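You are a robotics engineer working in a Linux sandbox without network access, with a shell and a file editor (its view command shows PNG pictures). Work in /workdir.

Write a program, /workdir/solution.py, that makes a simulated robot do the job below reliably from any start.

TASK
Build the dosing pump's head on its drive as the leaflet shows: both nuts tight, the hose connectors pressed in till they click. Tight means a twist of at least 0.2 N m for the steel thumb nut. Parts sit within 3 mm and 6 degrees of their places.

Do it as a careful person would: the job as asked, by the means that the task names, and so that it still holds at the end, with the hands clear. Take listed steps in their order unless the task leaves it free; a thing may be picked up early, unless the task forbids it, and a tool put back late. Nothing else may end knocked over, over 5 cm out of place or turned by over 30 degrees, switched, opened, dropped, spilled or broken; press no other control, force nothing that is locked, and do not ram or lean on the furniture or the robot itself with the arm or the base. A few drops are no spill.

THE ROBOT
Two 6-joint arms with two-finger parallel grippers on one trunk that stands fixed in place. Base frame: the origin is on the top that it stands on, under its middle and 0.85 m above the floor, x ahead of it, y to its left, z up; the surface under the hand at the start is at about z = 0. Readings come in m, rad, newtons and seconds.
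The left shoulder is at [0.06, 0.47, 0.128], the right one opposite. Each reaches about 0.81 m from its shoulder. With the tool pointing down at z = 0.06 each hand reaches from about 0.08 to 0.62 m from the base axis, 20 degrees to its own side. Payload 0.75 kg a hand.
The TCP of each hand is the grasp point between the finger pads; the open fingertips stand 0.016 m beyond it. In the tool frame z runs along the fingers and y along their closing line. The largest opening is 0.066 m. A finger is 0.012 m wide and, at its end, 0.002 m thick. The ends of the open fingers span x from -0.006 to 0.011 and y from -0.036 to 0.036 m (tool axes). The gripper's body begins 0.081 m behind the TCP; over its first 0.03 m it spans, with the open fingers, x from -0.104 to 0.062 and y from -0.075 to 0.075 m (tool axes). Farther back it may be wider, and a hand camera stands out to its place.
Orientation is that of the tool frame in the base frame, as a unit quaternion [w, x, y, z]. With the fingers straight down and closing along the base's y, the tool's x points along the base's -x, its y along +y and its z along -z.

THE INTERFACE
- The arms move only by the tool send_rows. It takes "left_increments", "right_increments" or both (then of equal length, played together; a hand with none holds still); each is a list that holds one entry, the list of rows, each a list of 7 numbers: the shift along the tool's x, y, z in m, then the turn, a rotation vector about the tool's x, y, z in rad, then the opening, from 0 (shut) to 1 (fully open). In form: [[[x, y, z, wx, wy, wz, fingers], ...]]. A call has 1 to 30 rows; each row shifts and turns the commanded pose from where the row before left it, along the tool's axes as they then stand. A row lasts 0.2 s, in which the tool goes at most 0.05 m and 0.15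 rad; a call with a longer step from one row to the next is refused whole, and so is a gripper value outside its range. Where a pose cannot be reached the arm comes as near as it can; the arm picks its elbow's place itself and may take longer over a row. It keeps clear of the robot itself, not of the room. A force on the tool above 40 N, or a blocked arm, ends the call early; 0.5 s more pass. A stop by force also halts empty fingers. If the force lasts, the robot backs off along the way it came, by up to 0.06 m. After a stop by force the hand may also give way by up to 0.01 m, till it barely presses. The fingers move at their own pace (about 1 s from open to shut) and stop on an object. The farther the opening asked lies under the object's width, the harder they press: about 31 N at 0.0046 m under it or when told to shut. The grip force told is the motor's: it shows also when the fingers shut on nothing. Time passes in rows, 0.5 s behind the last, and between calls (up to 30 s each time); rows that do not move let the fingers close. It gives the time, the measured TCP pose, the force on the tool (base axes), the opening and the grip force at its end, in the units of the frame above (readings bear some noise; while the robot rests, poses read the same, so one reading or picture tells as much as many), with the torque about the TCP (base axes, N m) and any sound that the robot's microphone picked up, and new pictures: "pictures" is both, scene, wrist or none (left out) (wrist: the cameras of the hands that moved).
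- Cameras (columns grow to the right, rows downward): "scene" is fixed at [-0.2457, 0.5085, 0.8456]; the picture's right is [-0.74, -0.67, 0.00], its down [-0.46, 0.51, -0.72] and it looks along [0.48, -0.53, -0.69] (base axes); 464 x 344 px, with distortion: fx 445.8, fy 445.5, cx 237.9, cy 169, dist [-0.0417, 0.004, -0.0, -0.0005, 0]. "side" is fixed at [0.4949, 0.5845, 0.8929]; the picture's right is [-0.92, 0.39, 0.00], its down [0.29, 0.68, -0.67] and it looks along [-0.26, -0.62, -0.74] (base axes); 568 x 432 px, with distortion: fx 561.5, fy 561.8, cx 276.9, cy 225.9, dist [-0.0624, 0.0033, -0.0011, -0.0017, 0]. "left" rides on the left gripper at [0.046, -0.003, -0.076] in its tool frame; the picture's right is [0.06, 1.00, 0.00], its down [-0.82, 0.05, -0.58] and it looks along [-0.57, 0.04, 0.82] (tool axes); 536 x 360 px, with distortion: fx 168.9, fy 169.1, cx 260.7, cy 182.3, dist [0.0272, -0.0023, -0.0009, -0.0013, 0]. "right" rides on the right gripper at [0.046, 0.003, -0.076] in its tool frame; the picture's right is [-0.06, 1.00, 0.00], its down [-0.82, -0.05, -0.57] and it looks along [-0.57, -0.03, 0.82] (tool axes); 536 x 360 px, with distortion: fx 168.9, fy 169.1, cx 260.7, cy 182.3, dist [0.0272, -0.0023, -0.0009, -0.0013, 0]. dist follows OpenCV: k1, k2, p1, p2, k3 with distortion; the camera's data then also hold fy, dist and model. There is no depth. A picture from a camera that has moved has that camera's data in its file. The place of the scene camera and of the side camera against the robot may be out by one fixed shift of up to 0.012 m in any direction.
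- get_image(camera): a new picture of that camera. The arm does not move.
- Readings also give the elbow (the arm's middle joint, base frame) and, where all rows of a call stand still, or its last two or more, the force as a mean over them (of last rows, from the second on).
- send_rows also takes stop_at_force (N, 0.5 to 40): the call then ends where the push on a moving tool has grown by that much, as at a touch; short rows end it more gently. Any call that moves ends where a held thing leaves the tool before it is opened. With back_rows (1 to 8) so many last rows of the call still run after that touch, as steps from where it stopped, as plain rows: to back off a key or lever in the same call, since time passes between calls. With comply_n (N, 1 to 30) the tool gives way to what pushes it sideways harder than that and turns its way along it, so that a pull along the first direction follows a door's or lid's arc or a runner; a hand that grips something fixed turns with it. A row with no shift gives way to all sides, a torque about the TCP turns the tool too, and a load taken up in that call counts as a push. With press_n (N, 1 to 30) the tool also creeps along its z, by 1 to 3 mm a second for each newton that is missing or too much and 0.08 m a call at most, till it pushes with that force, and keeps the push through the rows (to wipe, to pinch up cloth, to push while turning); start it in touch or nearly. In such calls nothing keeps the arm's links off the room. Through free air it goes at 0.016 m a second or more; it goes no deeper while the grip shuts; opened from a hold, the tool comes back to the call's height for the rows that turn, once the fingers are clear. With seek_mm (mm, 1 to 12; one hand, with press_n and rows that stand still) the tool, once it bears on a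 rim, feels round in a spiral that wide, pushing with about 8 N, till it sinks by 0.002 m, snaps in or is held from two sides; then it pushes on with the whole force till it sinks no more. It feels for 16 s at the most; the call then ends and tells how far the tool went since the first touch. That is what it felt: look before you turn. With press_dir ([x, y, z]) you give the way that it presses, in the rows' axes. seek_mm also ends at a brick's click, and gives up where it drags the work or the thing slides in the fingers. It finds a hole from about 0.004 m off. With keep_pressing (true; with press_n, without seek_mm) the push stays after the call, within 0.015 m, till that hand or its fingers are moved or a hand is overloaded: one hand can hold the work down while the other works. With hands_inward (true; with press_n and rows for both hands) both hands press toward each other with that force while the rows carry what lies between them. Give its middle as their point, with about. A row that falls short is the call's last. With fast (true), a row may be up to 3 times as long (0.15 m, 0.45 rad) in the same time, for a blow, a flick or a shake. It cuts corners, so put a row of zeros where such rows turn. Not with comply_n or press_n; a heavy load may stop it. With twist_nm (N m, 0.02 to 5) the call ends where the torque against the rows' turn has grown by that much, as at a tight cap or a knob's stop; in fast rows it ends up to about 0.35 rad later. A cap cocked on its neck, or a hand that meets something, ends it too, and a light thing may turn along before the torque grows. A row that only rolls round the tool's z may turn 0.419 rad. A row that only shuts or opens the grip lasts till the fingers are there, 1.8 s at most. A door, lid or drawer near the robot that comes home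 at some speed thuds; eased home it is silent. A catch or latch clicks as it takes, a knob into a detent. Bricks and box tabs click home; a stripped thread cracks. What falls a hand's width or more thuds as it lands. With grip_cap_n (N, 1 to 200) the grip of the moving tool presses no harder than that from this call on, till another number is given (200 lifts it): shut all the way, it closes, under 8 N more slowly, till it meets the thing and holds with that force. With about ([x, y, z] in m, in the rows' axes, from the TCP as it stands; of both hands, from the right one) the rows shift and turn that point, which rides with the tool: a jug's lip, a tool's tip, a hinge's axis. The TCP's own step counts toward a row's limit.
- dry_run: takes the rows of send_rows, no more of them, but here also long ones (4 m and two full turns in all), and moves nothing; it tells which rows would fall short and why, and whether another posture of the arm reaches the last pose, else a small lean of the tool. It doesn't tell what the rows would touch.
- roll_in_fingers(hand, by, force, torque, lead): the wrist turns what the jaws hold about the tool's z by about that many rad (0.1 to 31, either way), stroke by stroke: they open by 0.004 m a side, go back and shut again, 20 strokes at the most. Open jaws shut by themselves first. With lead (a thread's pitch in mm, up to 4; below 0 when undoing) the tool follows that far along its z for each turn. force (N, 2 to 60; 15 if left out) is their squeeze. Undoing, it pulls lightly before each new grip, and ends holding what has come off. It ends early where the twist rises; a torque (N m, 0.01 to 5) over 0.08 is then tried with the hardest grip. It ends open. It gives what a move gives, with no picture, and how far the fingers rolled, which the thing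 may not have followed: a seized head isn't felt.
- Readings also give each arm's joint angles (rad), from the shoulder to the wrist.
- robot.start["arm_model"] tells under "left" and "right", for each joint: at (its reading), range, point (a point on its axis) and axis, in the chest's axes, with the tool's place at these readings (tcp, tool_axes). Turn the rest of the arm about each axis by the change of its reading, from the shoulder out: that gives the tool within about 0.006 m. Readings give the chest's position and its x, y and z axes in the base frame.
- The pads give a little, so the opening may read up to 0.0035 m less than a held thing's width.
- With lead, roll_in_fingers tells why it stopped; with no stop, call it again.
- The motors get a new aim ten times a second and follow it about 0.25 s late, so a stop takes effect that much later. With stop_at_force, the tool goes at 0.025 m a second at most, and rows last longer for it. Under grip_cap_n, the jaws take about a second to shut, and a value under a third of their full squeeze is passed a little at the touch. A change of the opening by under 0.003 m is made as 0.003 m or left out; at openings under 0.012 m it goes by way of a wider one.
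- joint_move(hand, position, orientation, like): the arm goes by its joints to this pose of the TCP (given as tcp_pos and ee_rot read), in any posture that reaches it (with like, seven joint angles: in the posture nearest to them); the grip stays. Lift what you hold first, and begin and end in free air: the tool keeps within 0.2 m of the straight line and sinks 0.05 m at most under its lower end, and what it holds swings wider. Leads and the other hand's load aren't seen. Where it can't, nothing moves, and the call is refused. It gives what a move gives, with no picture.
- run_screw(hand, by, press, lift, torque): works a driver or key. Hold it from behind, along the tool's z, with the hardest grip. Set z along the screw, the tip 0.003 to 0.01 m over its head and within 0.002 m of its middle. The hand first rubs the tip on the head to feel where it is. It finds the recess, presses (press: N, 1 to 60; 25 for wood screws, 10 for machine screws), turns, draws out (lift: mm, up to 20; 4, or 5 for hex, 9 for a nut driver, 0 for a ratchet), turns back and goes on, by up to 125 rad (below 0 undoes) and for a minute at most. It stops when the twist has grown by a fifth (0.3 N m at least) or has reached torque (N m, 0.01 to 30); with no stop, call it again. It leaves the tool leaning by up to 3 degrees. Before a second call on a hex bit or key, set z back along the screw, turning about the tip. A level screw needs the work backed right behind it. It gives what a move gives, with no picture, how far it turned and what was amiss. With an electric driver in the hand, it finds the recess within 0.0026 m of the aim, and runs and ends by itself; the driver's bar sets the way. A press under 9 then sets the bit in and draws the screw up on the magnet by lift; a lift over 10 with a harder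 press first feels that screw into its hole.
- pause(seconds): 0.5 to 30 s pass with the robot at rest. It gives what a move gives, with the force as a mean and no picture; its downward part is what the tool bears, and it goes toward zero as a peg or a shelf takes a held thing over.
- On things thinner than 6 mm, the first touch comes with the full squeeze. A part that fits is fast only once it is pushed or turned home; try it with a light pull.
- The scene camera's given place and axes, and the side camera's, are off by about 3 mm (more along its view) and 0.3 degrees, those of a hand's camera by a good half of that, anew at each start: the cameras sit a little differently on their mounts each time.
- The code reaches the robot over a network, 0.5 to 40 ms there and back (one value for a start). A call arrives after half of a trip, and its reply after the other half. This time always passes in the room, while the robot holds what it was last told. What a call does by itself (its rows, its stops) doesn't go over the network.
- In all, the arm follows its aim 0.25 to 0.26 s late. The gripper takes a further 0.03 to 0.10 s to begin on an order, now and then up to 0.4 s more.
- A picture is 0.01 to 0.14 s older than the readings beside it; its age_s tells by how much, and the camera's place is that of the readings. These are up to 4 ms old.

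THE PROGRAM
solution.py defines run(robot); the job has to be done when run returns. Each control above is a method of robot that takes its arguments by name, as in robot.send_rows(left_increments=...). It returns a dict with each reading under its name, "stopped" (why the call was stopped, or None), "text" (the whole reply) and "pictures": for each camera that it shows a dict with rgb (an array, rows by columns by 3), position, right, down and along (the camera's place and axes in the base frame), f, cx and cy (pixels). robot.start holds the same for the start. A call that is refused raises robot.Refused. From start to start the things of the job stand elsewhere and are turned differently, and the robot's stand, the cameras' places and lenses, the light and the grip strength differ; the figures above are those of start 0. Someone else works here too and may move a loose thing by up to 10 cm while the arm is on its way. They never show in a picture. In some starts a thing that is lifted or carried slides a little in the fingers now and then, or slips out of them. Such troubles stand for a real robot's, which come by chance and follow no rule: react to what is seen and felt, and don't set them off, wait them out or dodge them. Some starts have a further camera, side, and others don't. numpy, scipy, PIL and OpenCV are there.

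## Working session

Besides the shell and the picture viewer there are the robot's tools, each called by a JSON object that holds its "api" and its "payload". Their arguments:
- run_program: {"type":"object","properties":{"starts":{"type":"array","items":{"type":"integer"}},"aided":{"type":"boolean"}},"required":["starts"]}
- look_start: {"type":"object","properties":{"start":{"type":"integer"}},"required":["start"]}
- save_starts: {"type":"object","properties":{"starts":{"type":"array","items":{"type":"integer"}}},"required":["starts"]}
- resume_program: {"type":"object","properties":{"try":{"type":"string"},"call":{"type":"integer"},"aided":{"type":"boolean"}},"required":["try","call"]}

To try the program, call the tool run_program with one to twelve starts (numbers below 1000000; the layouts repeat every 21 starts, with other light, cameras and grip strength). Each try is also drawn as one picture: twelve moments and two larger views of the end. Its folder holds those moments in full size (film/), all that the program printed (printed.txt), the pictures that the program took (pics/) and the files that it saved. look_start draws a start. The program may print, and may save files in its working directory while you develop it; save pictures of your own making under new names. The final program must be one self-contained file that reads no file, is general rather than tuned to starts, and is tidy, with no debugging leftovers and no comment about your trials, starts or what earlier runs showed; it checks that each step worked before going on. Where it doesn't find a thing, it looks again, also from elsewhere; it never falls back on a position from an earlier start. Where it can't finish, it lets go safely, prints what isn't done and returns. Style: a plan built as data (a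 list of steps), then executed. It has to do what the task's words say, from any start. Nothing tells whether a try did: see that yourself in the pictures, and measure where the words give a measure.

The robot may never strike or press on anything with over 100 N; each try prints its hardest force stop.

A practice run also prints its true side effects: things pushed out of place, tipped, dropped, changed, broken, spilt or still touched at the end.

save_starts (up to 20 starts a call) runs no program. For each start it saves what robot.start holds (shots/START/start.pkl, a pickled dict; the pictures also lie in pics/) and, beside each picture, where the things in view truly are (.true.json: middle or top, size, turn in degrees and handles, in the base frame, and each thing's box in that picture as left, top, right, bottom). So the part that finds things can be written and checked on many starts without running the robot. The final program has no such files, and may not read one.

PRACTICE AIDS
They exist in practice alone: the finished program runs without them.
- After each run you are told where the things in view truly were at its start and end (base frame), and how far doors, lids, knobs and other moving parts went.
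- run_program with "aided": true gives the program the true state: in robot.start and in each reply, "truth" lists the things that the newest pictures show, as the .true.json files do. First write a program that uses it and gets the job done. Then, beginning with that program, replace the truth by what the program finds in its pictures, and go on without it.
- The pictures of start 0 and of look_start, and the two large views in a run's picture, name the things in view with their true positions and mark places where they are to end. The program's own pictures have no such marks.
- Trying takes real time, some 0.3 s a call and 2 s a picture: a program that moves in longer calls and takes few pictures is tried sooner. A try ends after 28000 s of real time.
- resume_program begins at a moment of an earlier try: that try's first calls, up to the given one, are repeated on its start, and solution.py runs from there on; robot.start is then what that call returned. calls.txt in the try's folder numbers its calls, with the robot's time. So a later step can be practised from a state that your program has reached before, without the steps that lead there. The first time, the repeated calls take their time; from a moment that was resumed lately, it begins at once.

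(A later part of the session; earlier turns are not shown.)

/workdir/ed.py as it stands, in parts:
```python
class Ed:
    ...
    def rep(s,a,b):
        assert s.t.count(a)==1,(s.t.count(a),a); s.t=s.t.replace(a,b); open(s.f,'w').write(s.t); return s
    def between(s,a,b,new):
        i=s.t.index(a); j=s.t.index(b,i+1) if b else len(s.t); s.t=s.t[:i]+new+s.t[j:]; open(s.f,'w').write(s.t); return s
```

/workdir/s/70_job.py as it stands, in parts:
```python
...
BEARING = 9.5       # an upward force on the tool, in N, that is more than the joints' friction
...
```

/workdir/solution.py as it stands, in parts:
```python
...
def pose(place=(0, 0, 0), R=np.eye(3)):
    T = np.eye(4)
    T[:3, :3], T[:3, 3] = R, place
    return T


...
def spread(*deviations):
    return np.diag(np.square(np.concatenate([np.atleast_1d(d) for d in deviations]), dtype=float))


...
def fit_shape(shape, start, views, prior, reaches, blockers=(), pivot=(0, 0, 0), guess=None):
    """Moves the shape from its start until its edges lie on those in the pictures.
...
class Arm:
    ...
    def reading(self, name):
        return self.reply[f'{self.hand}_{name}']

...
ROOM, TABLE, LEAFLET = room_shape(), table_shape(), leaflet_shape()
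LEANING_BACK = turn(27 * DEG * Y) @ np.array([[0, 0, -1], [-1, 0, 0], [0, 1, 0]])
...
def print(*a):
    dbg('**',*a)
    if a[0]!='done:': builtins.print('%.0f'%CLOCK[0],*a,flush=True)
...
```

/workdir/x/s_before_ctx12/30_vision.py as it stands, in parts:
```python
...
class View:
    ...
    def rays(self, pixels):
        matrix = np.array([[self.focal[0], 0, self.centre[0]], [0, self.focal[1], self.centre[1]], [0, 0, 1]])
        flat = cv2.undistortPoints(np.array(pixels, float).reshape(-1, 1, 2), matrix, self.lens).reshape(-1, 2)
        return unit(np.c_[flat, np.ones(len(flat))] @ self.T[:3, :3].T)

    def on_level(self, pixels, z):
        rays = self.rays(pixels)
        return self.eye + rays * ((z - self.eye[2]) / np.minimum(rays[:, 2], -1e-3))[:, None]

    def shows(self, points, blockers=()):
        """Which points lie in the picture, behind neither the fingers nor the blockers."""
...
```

```bash
cd /workdir && for r in runs/033_*; do echo -n "${r: -3} "; grep "wring\|done: nut . tight" $r/dbg.txt | awk '/wring/{printf "[%s %s %s] ",$4,$5,(NF>6?$6:"")} /done/{printf "| "}'; echo; done; grep -h "heard" runs/033_*/dbg.txt | sed 's/.*!! //' | sort | uniq -c; awk '/== route cassette/{f=1} /setback: the right/{if(f)exit} f' runs/033_start110/dbg.txt | cut -c1-200 | head -20
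```

```text
106 [0.24 0.22 0.32] [0.39 0.4 0.35] | [0.34 0.4 0.19] [0.18 0.13 0.43] | 
107 [0.36 0.35 0.27] [0.25 0.12 0.26] [0.38 0.31 0.11] [0.18 0.36 0.38] | [0.33 0.24 0.16] [0.21 0.38 0.44] [0.37 0.23 0.18] [0.24 0.43 0.31] | 
109 [0.32 0.32 0.13] [0.06 0.38 0.4] [0.3 0.2 0.09] [0.38 0.23 0.3] | [0.35 0.31 0.06] [0.13 0.28 0.02] [0.19 0.14 0.29] [0.43 0.36 0.16] [0.12 0.16 0.35] | 
110 [0.27 0.31 0.27] [0.26 0.12 0.21] [0.31 0.41 0.3] | [0.28 0.23 0.17] [0.14 0.35 0.38] [0.43 0.37 0.25] | 
112 [0.26 0.32 0.35] [0.4 0.3 0.09] [0.12 0.36 0.33] | [0.33 0.37 0.37] [0.24 0.05 0.19] [0.35 0.29 0.17] [0.03 0.31 0.46] | 
113 [0.44 0.37 0.3] [0.18 0.16 0.33] [0.32 0.1 0.24] [0.23 0.51 0.33] | [0.3 0.13 0.24] [0.19 0.37 0.42] [0.1 0.3 0.43] | 
114 [0.35 0.12 0.15] [0.25 0.28 0.16] [0.25 0.12 0.28] [0.31 0.39 0.19] [0.16 0.18 0.42] | [0.3 0.27 0.25] [0.3 0.25 0.12] [0.21 0.37 0.29] | 
118 [0.38 0.26 0.14] [0.16 0.25 0.16] [0.32 0.16 0.19] [0.3 0.4 0.4] [0.24 0.06 0.3] | [0.3 0.32 0.3] [0.26 0.12 0.19] [0.37 0.36 0.28] | 
120 [0.27 0.35 0.38] [0.42 0.3 0.24] | [0.28 0.35 0.19] [0.11 0.2 0.19] [0.36 0.29 0.2] [0.2 0.42 0.46] | 
121 [0.33 0.22 0.1] [0.27 0.37 0.41] [0.28 0.13 0.24] [0.25 0.39 0.38] | [0.26 0.28 0.06] [0.06 0.23 0.29] [0.31 0.06 0.32] [0.29 0.42 0.39] [0.21 0.08 0.3] | 
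122 [0.24 0.32 0.3] [0.26 0.14 0.23] [0.32 0.34 0.09] [0.11 0.16 0.45] | [0.19 0.32 0.36] [0.35 0.42 0.4] | 
123 [0.34 0.39 0.34] [0.18 0.03 0.33] [0.34 0.31 0.14] [0.11 0.37 0.34] | [0.34 0.43 0.32] [0.32 0.07 0.2] [0.32 0.39 0.32] | 
      1 [1001 754]    press 24 heard: snap [1.7, 2.0, 12.0]
      1 [1050 759]    press 21 heard: snap [3.9, 5.7, 14.5]
      1 [1053 695]    press 21 heard: snap [4.7, 8.1, 16.9]
      1 [1249 820]    press 21 heard: snap [0.9, 0.5, 11.9]
      1 [1298 788]    press 17 heard: snap [0.4, 0.4, 9.4]
      1 [1395 793]    press 21 heard: snap [3.7, 6.9, 18.3]
      1 [1413 876]    press 21 heard: snap [4.2, 7.6, 17.9]
      1 [1417 791]    press 21 heard: snap [4.7, 8.4, 17.3]
      1 [1433 756]    press 21 heard: snap [3.5, 3.2, 15.0]
      1 [1458 817]    press 21 heard: snap [5.3, 9.7, 19.5]
      1 [1494 859]    press 21 heard: snap [-1.0, 0.2, 13.3]
      1 [1497 892]    press 21 heard: snap [1.7, 5.5, 15.7]
      1 [1600 804]    press 21 heard: snap [0.2, -0.9, 12.6]
      1 [1682 891]    press 24 heard: snap [3.0, 5.1, 14.3]
      1 [1741 897]    press 21 heard: snap [5.0, 8.7, 18.1]
      1 [1794 1033]    press 21 heard: snap [4.3, 8.5, 15.7]
      1 [1922 868]    press 21 heard: snap [5.4, 9.3, 18.3]
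      1 [1980 1010]    press 21 heard: snap [4.4, 9.8, 18.4]
      1 [2250 1000]    press 21 heard: snap [2.7, 4.2, 15.2]
      1 [2345 1137]    press 17 heard: snap [2.5, 5.8, 13.7]
      1 [975 756]    press 21 heard: snap [0.5, -2.8, 14.6]
      1 [977 699]    press 21 heard: snap [4.8, 6.3, 12.3]
      1 [989 719]    press 24 heard: snap [4.4, 8.7, 20.0]
      1 [992 691]    press 21 heard: snap [2.8, 5.1, 17.5]
     24 heard: snap
[459 395] == route cassette on the studs [ 63.8 201.5   7.9] [('right', np.float64(5.0), [0.0, 0.0, 70.0], 35)] dry 179
[461 400]    refit 0.56 0.88/170 [0.4 0.5 0.9] [0.2 0.3 0.2]
[463 402]    refit 0.01 0.58/137 [-0.4  0.   0.6] [ 0.1  0.1 -0.1]
[463 402]    grip miss [-0.6 -3.1 -0.3] -1.6 TRUE-est [ 0.1 -0.1 -1.1] tilt 0/1
[465 403]    refit 0.4 0.63/123 [-0.5 -0.6 -0.7] [-0.3 -0.3  0.1]
[465 403]    grip miss [-0.2  2.9 -0.9] 1.7 TRUE-est [ 0.7  0.4 -0.3] tilt 0/0
[467 404]    refit 0.47 0.68/137 [0.  0.2 0.6] [-0.  0.  0.]
[467 404]    grip miss [ 0.1 -2.8  0.5] -0.5 TRUE-est [ 0.7  0.3 -1. ] tilt 0/0
[469 405]    refit 0.47 0.64/133 [ 0.4 -0.3 -0.1] [-0.1 -0.  -0.2]
[469 405]    grip miss [-1.9  2.2  0.5] -0.8 TRUE-est [ 0.3  0.5 -0.9] tilt 0/0
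[471 406]    refit 0.45 0.64/131 [-0.7  0.3 -0.2] [ 0.1 -0.   0. ]
[471 406]    grip miss [ 0.5 -1.9 -1.3] -0.1 TRUE-est [ 1.   0.2 -0.7] tilt 0/0
[473 407]    refit 0.59 0.62/129 [ 0.3 -0.1  0.2] [-0.   0.   0.1]
[473 407]    grip miss [-0.9  0.9 -1. ] -0.8 TRUE-est [ 0.7  0.4 -0.9] tilt 0/0
[474 408]    gripped 11.5 30.9
[475 410]    !! stopped in row 4 (right hand): the held thing left the tool; the commanded pose is now the measured one
```

```bash
cd /workdir && cat build.py && cat s/10_geo.py s/40_calib.py
```

```text
"""python3 build.py final | dev [NAME=value ...]"""
import glob,sys
src=''.join(open(f).read() for f in sorted(glob.glob('/workdir/s/[0-9]*.py')))
if sys.argv[1]=='final': src=''.join(l for l in src.splitlines(True) if not l.rstrip().endswith('#D'))
else: src+=open('/workdir/x/harness.py').read()+''.join(a+'\n' for a in sys.argv[2:])
compile(src,'solution.py','exec'); open('/workdir/solution.py','w').write(src); print(len(src.splitlines()),'lines')
"""Builds the dosing pump's head on its drive, as the leaflet shows.

Lengths are in mm and angles in rad. Places are given in the station frame: its origin lies on the
table under the drive's shaft, x points away from the robot, y to the left and z up.
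"""
from contextlib import suppress
from dataclasses import dataclass, replace
from functools import cache, cached_property
from itertools import islice, product

import cv2
import numpy as np
from scipy.ndimage import gaussian_filter1d, maximum_filter

X, Y, Z = np.eye(3)
DEG = np.pi / 180
HANDS = ('right', 'left')


class Failed(Exception):
    """A step did not work out."""


# ---------------------------------------------------------------------------------- geometry

def turn(vector):
    return cv2.Rodrigues(np.array(vector, float))[0]


def turn_vector(R):
    return cv2.Rodrigues(np.ascontiguousarray(R))[0].ravel()


def unit(v):
    return v / np.maximum(np.linalg.norm(v, axis=-1, keepdims=True), 1e-12)


def length(v):
    return float(np.linalg.norm(v))


def angle(a, b):
    return float(np.arccos(np.clip(unit(a) @ unit(b), -1, 1)))


def heading(v):
    return float(np.arctan2(v[1], v[0]))


def wrap(a, period=2 * np.pi):
    return (a + period / 2) % period - period / 2


def swing(a, b):
    """The shortest turn that takes direction a to direction b."""
    axis = np.cross(a, b)
    return turn(unit(axis if length(axis) > 1e-9 else np.cross(a, [.3, .5, .8])) * angle(a, b))


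def pose(place=(0, 0, 0), R=np.eye(3)):
    T = np.eye(4)
    T[:3, :3], T[:3, 3] = R, place
    return T


def inverse(T):
    return pose(-T[:3, :3].T @ T[:3, 3], T[:3, :3].T)


def apply(T, points):
    return points @ T[:3, :3].T + T[:3, 3]


def shifted(T, shift):
    return pose(T[:3, 3] + shift, T[:3, :3])


def nudged(T, twist):
    """T shifted by twist[:3] and turned about its own origin by twist[3:]."""
    return pose(T[:3, 3] + twist[:3], turn(twist[3:]) @ T[:3, :3])


def twist_to(A, B):
    return np.r_[B[:3, 3] - A[:3, 3], turn_vector(B[:3, :3] @ A[:3, :3].T)]


def facing(yaw, pitch=0.0):
    """Tool axes with the fingers down and the camera looking toward yaw; pitch tips them forward."""
    return turn(yaw * Z) @ turn(-pitch * Y) @ np.diag([-1.0, 1.0, -1.0])


def spread(*deviations):
    return np.diag(np.square(np.concatenate([np.atleast_1d(d) for d in deviations]), dtype=float))


def rectangle(half_x, half_y, x=0.0, y=0.0):
    return [(x + i * half_x, y + j * half_y) for i, j in ((-1, -1), (1, -1), (1, 1), (-1, 1))]


# ------------------------------------------------------------------ kinematics and calibration

JOINTS = [0, 1, 3, 4, 5, 6]      # the readings that belong to the six real joints
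READING_NOISE = 0.9e-3
HAND_CENTRE = 120.0              # the hand's weight acts this far behind the TCP


def rotation_of(quaternion):
    w, *axis = unit(np.array(quaternion, float))
    return turn(unit(np.array(axis)) * 2 * np.arctan2(length(axis), w))


def straightened(columns):
    u, _, v = np.linalg.svd(np.array(columns, float).T)
    return u @ v


def stated_pose(picture):
    """The pose in the base frame that a picture gives for its camera."""
    axes = straightened([picture[axis] for axis in ('right', 'down', 'along')])
    return pose(1000 * np.array(picture['position']), axes)


@dataclass
class Shot:
    """A picture from a hand's camera, with the readings that go with it."""
    hand: str
    picture: dict
    q: np.ndarray
    opening: float


class Chain:
    """The joints of one arm, in the base frame."""

    def __init__(self, start, hand):
        model, chest = start['arm_model'][hand], np.array(start['chest position'])
        self.zero = np.array(model['at'])[JOINTS]
        self.limits = np.array(model['range'])[JOINTS]
        self.points = 1000 * (np.array(model['point'])[JOINTS] + chest)
        self.axes = unit(np.array(model['axis'], float)[JOINTS])
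        self.home = pose(1000 * (np.array(model['tcp']) + chest), straightened(model['tool_axes']))

    def forward(self, q):
        """The tool's pose, and the axis of each joint with a point on it."""
        R, shift, axes, points = np.eye(3), np.zeros(3), np.empty((6, 3)), np.empty((6, 3))
        for i in range(6):
            axes[i], points[i] = R @ self.axes[i], R @ self.points[i] + shift
            R = R @ turn(self.axes[i] * (q[i] - self.zero[i]))
            shift = points[i] - R @ self.points[i]
        return pose(shift, R) @ self.home, axes, points

    def levers(self, q):
        """The lever that the hand's weight has about each joint, in m."""
        T, axes, points = self.forward(q)
        arm = T[:3, 3] - HAND_CENTRE * T[:3, 2] - points
        return (axes[:, 1] * arm[:, 0] - axes[:, 0] * arm[:, 1]) / 1000

    def inverse(self, goal, q):
        """Joint angles near q that reach the goal, or None."""
        for _ in range(14):
            T, axes, points = self.forward(q)
            miss = twist_to(T, goal)
            if length(miss[:3]) < .02 and length(miss[3:]) < 1e-4:
                return q
            step = np.linalg.solve(joint_twists(axes, points, T[:3, 3]) + 1e-9 * np.eye(6), miss)
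            q = q + step / max(1, abs(step).max() / .5)
        return None

    def usual_posture(self, goal):
        """A guess at the joint angles, with the elbow up and the forearm not rolled."""
        wrist = goal[:3, 3] - 200 * goal[:3, 2]
        q = np.array([heading(wrist - self.points[0]) * np.sign(self.axes[0, 2]), 0.2, 1.5, 0.0, 1.3, 0.0])
        T, axes, _ = self.forward(q)
        R = T[:3, :3]
        q[5] = heading(R.T @ swing(goal[:3, 2], R[:, 2]) @ goal[:3, 0]) * np.sign(axes[5] @ R[:, 2])
        return q


def joint_twists(axes, points, place):
    return np.vstack([np.cross(axes, place - points).T, axes.T])


class Calibration:
    """Where the station stands, and how the hands truly lie against their readings.

    The unknowns are the station's x, y and yaw in the base frame and, for each arm, the offsets of
    its six joints, the sag of shoulder, elbow and wrist, and the twist of its camera on its mount.
    """
    SAGGING = np.array([[0, 1, 0, 0, 0, 0], [0, 0, 1, 0, 0, 0], [0, 0, 0, 1, 1, 0]], float).T
    ARM_SPREAD = np.r_[[.02] * 3, [.03] * 2, .04, [.012] * 3, [1.5] * 3, [.004] * 3]

    def __init__(self, start):
        self.chains = {hand: Chain(start, hand) for hand in HANDS}
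        self.mounts, self.sightings = {}, []
        arm = np.r_[np.zeros(6), 0, -.025, -.012, np.zeros(6)]
        self.expected = np.r_[np.zeros(3), arm, arm]
        self.deviation = np.r_[12, 12, .02, self.ARM_SPREAD, self.ARM_SPREAD]
        for hand in HANDS:
            tool = pose(1000 * np.array(start[hand + '_tcp_pos']), rotation_of(start[hand + '_ee_rot']))
            self.mounts[hand] = inverse(tool) @ stated_pose(start['pictures'][hand])
        self.values, self.covariance = self.expected.copy(), spread(self.deviation)

    @staticmethod
    def _columns(hand):
        first = 3 + 15 * HANDS.index(hand)
        return slice(first, first + 15)

    @property
    def base(self):
        """The base frame's pose in the station frame."""
        return inverse(pose((*self.values[:2], 0), turn(self.values[2] * Z)))

    def set_station(self, place, yaw):
        self.values[:3] = self.expected[:3] = (*place[:2], yaw)

    def check_mount(self, hand, picture):
        """Corrects the camera's place on the hand by where the open fingers show in its picture."""
        view = View(picture, self.mounts[hand])
        fit = max((fit_shape(FINGERS, np.eye(4), [view], spread([2] * 3, [1e-5] * 3), (6, 4, 2.5, 1.5), guess=pose(off))
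                   for off in product((0, -3, 3), repeat=3)), key=lambda fit: fit.score)
        if fit.score > .75:
            self.mounts[hand] = inverse(fit.T) @ view.T
            self.deviation[self._columns(hand)][9:12] = .4
        return fit.score > .75

    def mount(self, hand):
        twist = self.values[self._columns(hand)][9:]
        return self.mounts[hand] @ pose(twist[:3], turn(twist[3:]))

    def _bend(self, hand, q):
        values = self.values[self._columns(hand)]
        return values[:6] + self.chains[hand].levers(q) * (self.SAGGING @ values[6:9])

    def links(self, hand, q):
        """The tool's true pose at readings q, and the joints' axes with a point on each."""
        T, axes, points = self.chains[hand].forward(q + self._bend(hand, q))
        base = self.base
        return base @ T, axes @ base[:3, :3].T, apply(base, points)

    def readings(self, hand, goal, near=None):
        """The joint readings at which the tool truly has the goal pose, or None."""
        chain, goal = self.chains[hand], inverse(self.base) @ goal
        q = chain.inverse(goal, chain.usual_posture(goal) if near is None else near + self._bend(hand, near))
        if q is None:
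            return None
        if near is None:
            q[5] = wrap(q[5])
        return q - self._bend(hand, q - self._bend(hand, q))

    def camera(self, hand, q):
        """The camera's pose, how it depends on the unknowns, and its covariance from the readings."""
        tool, axes, points = self.links(hand, q)
        T = tool @ self.mount(hand)
        joints = joint_twists(axes, points, T[:3, 3])
        slope = np.zeros((6, len(self.values)))
        slope[:3, :2] = -self.base[:3, :2]
        slope[:, 2] = np.r_[-np.cross(Z, T[:3, 3]), -Z]
        slope[:, self._columns(hand)] = np.c_[joints, joints * self.chains[hand].levers(q) @ self.SAGGING,
                                              np.kron(np.eye(2), T[:3, :3])]
        return T, slope, READING_NOISE ** 2 * joints @ joints.T + spread([.25] * 3, [5e-4] * 3)

    def solve(self):
        """Solves for the unknowns from all the camera poses that were measured."""
        for _ in range(3 if len(self.sightings) < 12 else 1):
            weight = np.diag(self.deviation ** -2.0)
            pull = weight @ (self.expected - self.values)
            for hand, q, T, covariance in self.sightings:
                predicted, slope, noise = self.camera(hand, q)
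                miss, trust = twist_to(predicted, T), np.linalg.inv(covariance + noise)
                doubt = np.linalg.inv(covariance + noise + slope @ self.covariance @ slope.T)
                trust /= 1 + miss @ doubt @ miss / 30
                weight += slope.T @ trust @ slope
                pull += slope.T @ trust @ miss
            self.values = self.values + np.linalg.solve(weight, pull)
        self.covariance = np.linalg.inv(weight)

    def settle(self, shots, landmarks):
        """Learns one arm anew. The first fit may take the wrong edges, so each shot is tried as the first."""
        hand, outcomes = shots[0].hand, []
        others = [sighting for sighting in self.sightings if sighting[0] != hand]
        for first in range(len(shots)):
            self.sightings, self.values = list(others), self.expected.copy()
            self.covariance = spread(self.deviation)
            self.solve()
            for shot in shots[first:] + shots[:first]:
                self.locate(shot, landmarks)
            self.sightings = list(others)
            agreement = sum(self.locate(shot, landmarks).agreement for shot in shots)
            outcomes.append((agreement, self.sightings, self.values, self.covariance))
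        dbg('settle', hand, *[round(o[0]) for o in outcomes])  #D
        _, self.sightings, self.values, self.covariance = max(outcomes, key=lambda outcome: outcome[0])

    def expect(self, shot):
        """The view of a shot as the readings have it, and the covariance of its camera's pose."""
        T, slope, noise = self.camera(shot.hand, shot.q)
        view = View(shot.picture, T)
        view.tool = T @ inverse(self.mount(shot.hand))
        view.cover_fingers(view.tool, shot.opening)
        return view, noise + slope @ self.covariance @ slope.T

    def locate(self, shot, landmarks, blockers=(), loaded=False, learn=True):
        """The view of a shot, with its camera's pose fitted to the edges of the landmarks if they show."""
        view, covariance = self.expect(shot)
        prior = 2 * covariance + loaded * spread([1.5] * 3, [.008] * 3)
        doubt = view.focal[0] * (np.sqrt(np.trace(prior[3:, 3:])) + np.sqrt(np.trace(prior[:3, :3])) / 250)
        reaches = [r for r in (13, 9, 6, 4) if r < 2.5 * doubt] + [3, 2, 1.5]
        twists = np.random.default_rng(0).multivariate_normal(np.zeros(6), 1.5 * covariance, int(doubt ** 2 / 40))
        guesses = [None] + [nudged(pose(view.eye), twist) @ pose(-view.eye) for twist in twists[:60 * (not loaded)]]
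        fit = max((fit_shape(landmarks, np.eye(4), [view], prior, reaches, blockers, view.eye, guess)
                   for guess in guesses), key=lambda fit: fit.merit)
        view.score, view.doubt, view.count = fit.score, doubt, fit.count  #D
        view.agreement = fit.score * fit.count
        if fit.score > .55 and fit.count >= 20:
            view.anchor(fit.T)
            if learn:
                covariance = np.linalg.inv(fit.weight + np.linalg.inv(spread([30] * 3, [.2] * 3)))
                self.sightings.append((shot.hand, shot.q, nudged(view.T, -covariance @ fit.pull), covariance))
                self.solve()
        return view
```

```bash
cd /workdir && sed -n 128,264p s/20_shape.py; sed -n 286,300p s/20_shape.py
```

```text
    """Shapes that keep their places to each other; a body is a shape with its pose."""

    def __init__(self, bodies):
        self.bodies = bodies

    def contour(self, eye):
        pieces = []
        for shape, T in self.bodies:
            points, along, out, cues = shape.contour(apply(inverse(T), eye))
            pieces.append((apply(T, points), along @ T[:3, :3].T, out @ T[:3, :3].T, cues))
        return [np.concatenate(column) for column in zip(*pieces)]

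    def hides(self, points, eye, margin):
        return np.any([shape.hides(apply(inverse(T), points), apply(inverse(T), eye), margin)
                       for shape, T in self.bodies], axis=0)


BOARD_TOP, BLOCK_TOP, DRIVE_TOP, SHAFT_TOP, STUD_TOP = 8.0, 20.0, 70.0, 109.0, 126.0
BOARD_LOW, BOARD_HIGH = np.array([-145.0, -310.0]), np.array([105.0, 310.0])
DRIVE_LOW, DRIVE_HIGH = np.array([-74.5, -74.3]), np.array([64.0, 74.3])
BLOCK_HOLES = [(-95.0, -235.4), (-95.0, -279.4)]
STUDS = [(0.0, -49.0), (0.0, 49.0)]
PORTS = [(-52.0, -46.0), (-52.0, 46.0)]
PINS = [(20.5, 0.0), (0.0, 20.5), (-20.5, 0.0), (0.0, -20.5)]


def ground(place):
    """The height of the board or the table there."""
    return BOARD_TOP * ((place[:2] > BOARD_LOW).all() and (place[:2] < BOARD_HIGH).all())


def board_shape():
    """The kit's board with its white line."""
    s = Shape()
    s.border(rectangle(120, 305, x=-20), BOARD_TOP, Z, None, 'stripe', [24, 60], trim=6, outward=1e-3)
    s.box((*BOARD_LOW, -10), (*BOARD_HIGH, BOARD_TOP))
    return s


def block_shape():
    """The small block on the board in whose holes a connector can stand."""
    s = Shape()
    s.border(rectangle(12.3, 34.2, x=-95, y=-257.4), BLOCK_TOP, Z, 'bright', 'bright', [5, 12], trim=4)
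    for hole in BLOCK_HOLES:
        s.spot((*hole, BLOCK_TOP), 3.7, Z, 'dark', 14)
    s.box((-107.3, -291.6, 0), (-82.7, -223.2, BLOCK_TOP - .3))
    return s


def drive_shape():
    s = Shape()
    s.border(rectangle(69.2, 74.3, x=-5.3), 69.2, Z, 'bright', None, [20], trim=8)
    for stud in STUDS:
        s.barrel(stud, (74, 2.7), (110, 2.7), 'dark', 8)
        s.post(stud, 2.8, DRIVE_TOP, STUD_TOP)
    s.box((*DRIVE_LOW, 0), (*DRIVE_HIGH, 69))
    s.post((0, 0), 6.5, DRIVE_TOP, SHAFT_TOP)
    return s


def wheel_shape(colour, pins):
    """The rotor (with pins) or the disc (with holes for them); the origin is the plate's middle."""
    s = Shape()
    s.rim((0, 0, 4.4), 28, Z, colour, 'bright', 48)
    s.rim((0, 0, -4.4), 28, -Z, colour, None, 48)
    s.border(rectangle(5.3, 5.3), 4.4, Z, None, 'not ' + colour, [4], trim=1.2, outward=1e-3)
    s.post((0, 0), 28, -4.4, 4.4)
    for pin in PINS:
        if pins:
            s.barrel(pin, (9, 2.7), (24, 2.7), 'any', 6)
            s.post(pin, 2.7, 4, 29)
        else:
            s.spot((*pin, 4.4), 3.25, Z, 'not ' + colour, 10)
    return s


def roller_shape():
    """The origin is its middle."""
    s = Shape()
    for face in (Z, -Z):
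        s.rim(8.5 * face, 8, face, 'any', 'any', 24)
        s.spot(8.5 * face, 3, face, 'dark', 14)
    s.barrel((0, 0), (-6.5, 8), (6.5, 8), 'any', 5)
    s.post((0, 0), 8, -8.5, 8.5)
    return s


def nut_shape():
    """The origin is its middle; the knurled head is on top and the collar below."""
    s = Shape()
    s.rim((0, 0, 8), 12.6, Z, 'any', 'any', 28)
    s.rim((0, 0, -4), 12.6, -Z, 'any', 'any', 28)
    s.barrel((0, 0), (-3, 12.6), (7, 12.6), 'any', 5)
    s.rim((0, 0, -8), 6, -Z, 'any', 'any', 14)
    s.barrel((0, 0), (-7.5, 6), (-4.5, 6), 'any', 2)
    for face in (Z, -Z):
        s.spot(8 * face, 2.9, face, 'dark', 12)
    s.post((0, 0), 12.6, -4, 8)
    s.post((0, 0), 6, -8, -3)
    return s


def cassette_shape():
    """The origin lies in its underside, on the shaft's axis."""
    s = Shape()
    for side, stud, port in zip((-1, 1), STUDS, PORTS):
        s.spot((*stud, 39), 2.9, Z, 'dark', 12)
        s.spot((*port, 39), 9.16, Z, 'bright', 24)
        s.spot((*port, 39), 3.5, Z, 'dark', 12)
        s.line((-60, side * 33.45, 39), (0, side * 33.45, 39), Z, -side * Y, 'any', 'bright', 12)
        s.line((-60, side * 62.2, 39), (44, side * 62.2, 39), Z, side * Y, 'any', 'bright', 16)
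        s.line((-66, side * 36, 39), (-66, side * 57, 39), Z, -X, 'any', 'bright', 5)
        s.line((50, side * 20, 39), (50, side * 56, 39), Z, X, 'any', 'bright', 7)
        s.box((-66, side * 33.5, 0), (50, side * 62, 39))
        s.box((24, side * 24, 0), (50, side * 34, 39))
    s.rim((0, 0, 39), 33.45, Z, 'any', 'bright', 16, arc=(-np.pi / 2, np.pi / 2), outward=-1)
    s.border(rectangle(6, 16, x=44), 58.5, Z, 'any', 'bright', [3, 8], trim=2)
    s.box((33.5, -34, 0), (50, 34, 39))
    s.box((38, -16, 39), (50, 16, 58.5))
    return s


def cover_shape():
    """The origin is the middle of its underside."""
    s = Shape()
    for z, face in ((0, -Z), (6, Z)):
        s.border(rectangle(34, 62), z, face, 'any', None, [10, 20], trim=6)
    for stud in STUDS:
        s.spot((*stud, 6), 2.9, Z, 'any', 12)
    s.rim((0, 0, 25.5), 9.1, Z, 'blue', None, 24)
    s.rim((0, 0, 12.5), 9.1, -Z, 'blue', None, 12)
    s.barrel((0, 0), (14, 9.1), (24, 9.1), 'blue', 6)
    s.box((-34, -62, 0), (34, 62, 6))
    s.post((0, 0), 9.1, 12, 25.5)
    return s


             ((-2, 33.73, 18.3), (3, 33.87, 18.8), (0, -1, 0), 4)]
    for (a, b, out, count), mirror in product(lines, ([1, 1, 1], [1, -1, 1])):
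        a, b, out = np.multiply([a, b, out], mirror)
        s.line(a, b, unit([46, 0, -76] - a), 1e-3 * out, None, 'dark', count)
    return s


BOARD, BLOCK, DRIVE, FINGERS = board_shape(), block_shape(), drive_shape(), finger_shape()
FIXTURES = Group([(BOARD, np.eye(4)), (BLOCK, np.eye(4))])
STATION = Group(FIXTURES.bodies + [(DRIVE, np.eye(4))])
SHAPES = {'rotor': wheel_shape('blue', pins=True), 'disc': wheel_shape('red', pins=False),
          'roller': roller_shape(), 'nut': nut_shape(),
          'cassette': cassette_shape(), 'cover': cover_shape(), 'connector': connector_shape()}
```

```bash
cd /workdir && python3 build.py final && awk 'length>120{print FILENAME": "FNR": "length}' solution.py; cat > tt.py <<'E'
import ast,re,builtins,collections
src=open('/workdir/solution.py').read(); tree=ast.parse(src)
loads=collections.Counter(n.id for n in ast.walk(tree) if isinstance(n,ast.Name) and isinstance(n.ctx,ast.Load))
attrs=collections.Counter(n.attr for n in ast.walk(tree) if isinstance(n,ast.Attribute) and isinstance(n.ctx,ast.Load))
defined=set()
for n in ast.walk(tree):
    if isinstance(n,(ast.FunctionDef,ast.ClassDef)):
        defined.add(n.name)
        if not loads[n.name] and not attrs[n.name] and not n.name.startswith('__'): print('unused def',n.name)
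    if isinstance(n,ast.Name) and isinstance(n.ctx,ast.Store):
        defined.add(n.id)
        if not loads[n.id] and not attrs[n.id] and n.id!='_': print('unused name',n.id,n.lineno)
    if isinstance(n,ast.Attribute) and isinstance(n.ctx,ast.Store) and not attrs[n.attr]: print('unused attr',n.attr,n.lineno)
    if isinstance(n,ast.arg): defined.add(n.arg)
    if isinstance(n,ast.alias):
        defined.add(n.asname or n.name)
        if not loads[n.asname or n.name]: print('unused import',n.name)
    if isinstance(n,ast.ExceptHandler): defined.add(n.name)
for k in loads:
    if k not in defined and not hasattr(builtins,k): print('UNDEFINED',k)
for f in ast.walk(tree):
    if isinstance(f,ast.FunctionDef):
        L={n.id for n in ast.walk(f) if isinstance(n,ast.Name) and isinstance(n.ctx,ast.Load)}
        for n in ast.walk(f):
            nm=n.id if isinstance(n,ast.Name) and isinstance(n.ctx,ast.Store) else n.arg if isinstance(n,ast.arg) else None
            if nm and nm not in L and nm not in('_','self'): print('unused local',f.name,nm,n.lineno)
E
cp tt.py lint.py; python3 lint.py; grep -n "dbg\|truth\|DRY\|note" solution.py | head
```

```text
2168 lines
solution.py: 1359: 121
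solution.py: 1870: 122
unused def run
unused def on_level
unused local outlines score 1426
unused local outlines score 1433
1654:        """The drive stands loose: notes where it is now, and tells how far it has been pushed."""
1670:        """The rotor has some play on its shaft: notes how it is turned."""
1689:        """Looks over the whole table, each time from other angles, and notes what is where."""
```

```bash
cd /workdir && sed -n '1359p;1870p' solution.py; python3 - <<'E'
from ed import Ed
e=Ed('30_vision.py')
e.between("    def on_level(self, pixels, z):","    def shows(","")
e.between("    def rays(self, pixels):","    def shows(","")
E
grep -n "\.rays\|on_level" s/*.py
```

```text
    fits = [fit_shape(LEAFLET, pose((x, y, 0), LEANING_BACK), views, spread([20, 20, 2], [.01, .03, .04]), (12, 8, 5, 3))
            back = 8 * (not back and miss[2] > 2 and arm.reading('force')[2] > BEARING)     # a finger stands on something
```

```bash
cd /workdir && python3 - <<'E'
from ed import Ed
Ed('65_find.py').rep("""    fits = [fit_shape(LEAFLET, pose((x, y, 0), LEANING_BACK), views, spread([20, 20, 2], [.01, .03, .04]), (12, 8, 5, 3))
""","""    prior = spread([20, 20, 2], [.01, .03, .04])
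    fits = [fit_shape(LEAFLET, pose((x, y, 0), LEANING_BACK), views, prior, (12, 8, 5, 3))
""")
Ed('70_job.py').rep("""            back = 8 * (not back and miss[2] > 2 and arm.reading('force')[2] > BEARING)     # a finger stands on something
""","""            held_up = miss[2] > 2 and arm.reading('force')[2] > BEARING     # a finger stands on something
            back = 8 * (held_up and not back)
""")
E
python3 build.py final && awk 'length>120{print FILENAME": "FNR": "length}' solution.py; python3 lint.py; python3 -c "import solution"; cp solution.py x/final_034.py
```

```text
2161 lines
unused def run
unused local outlines score 1418
unused local outlines score 1425
```

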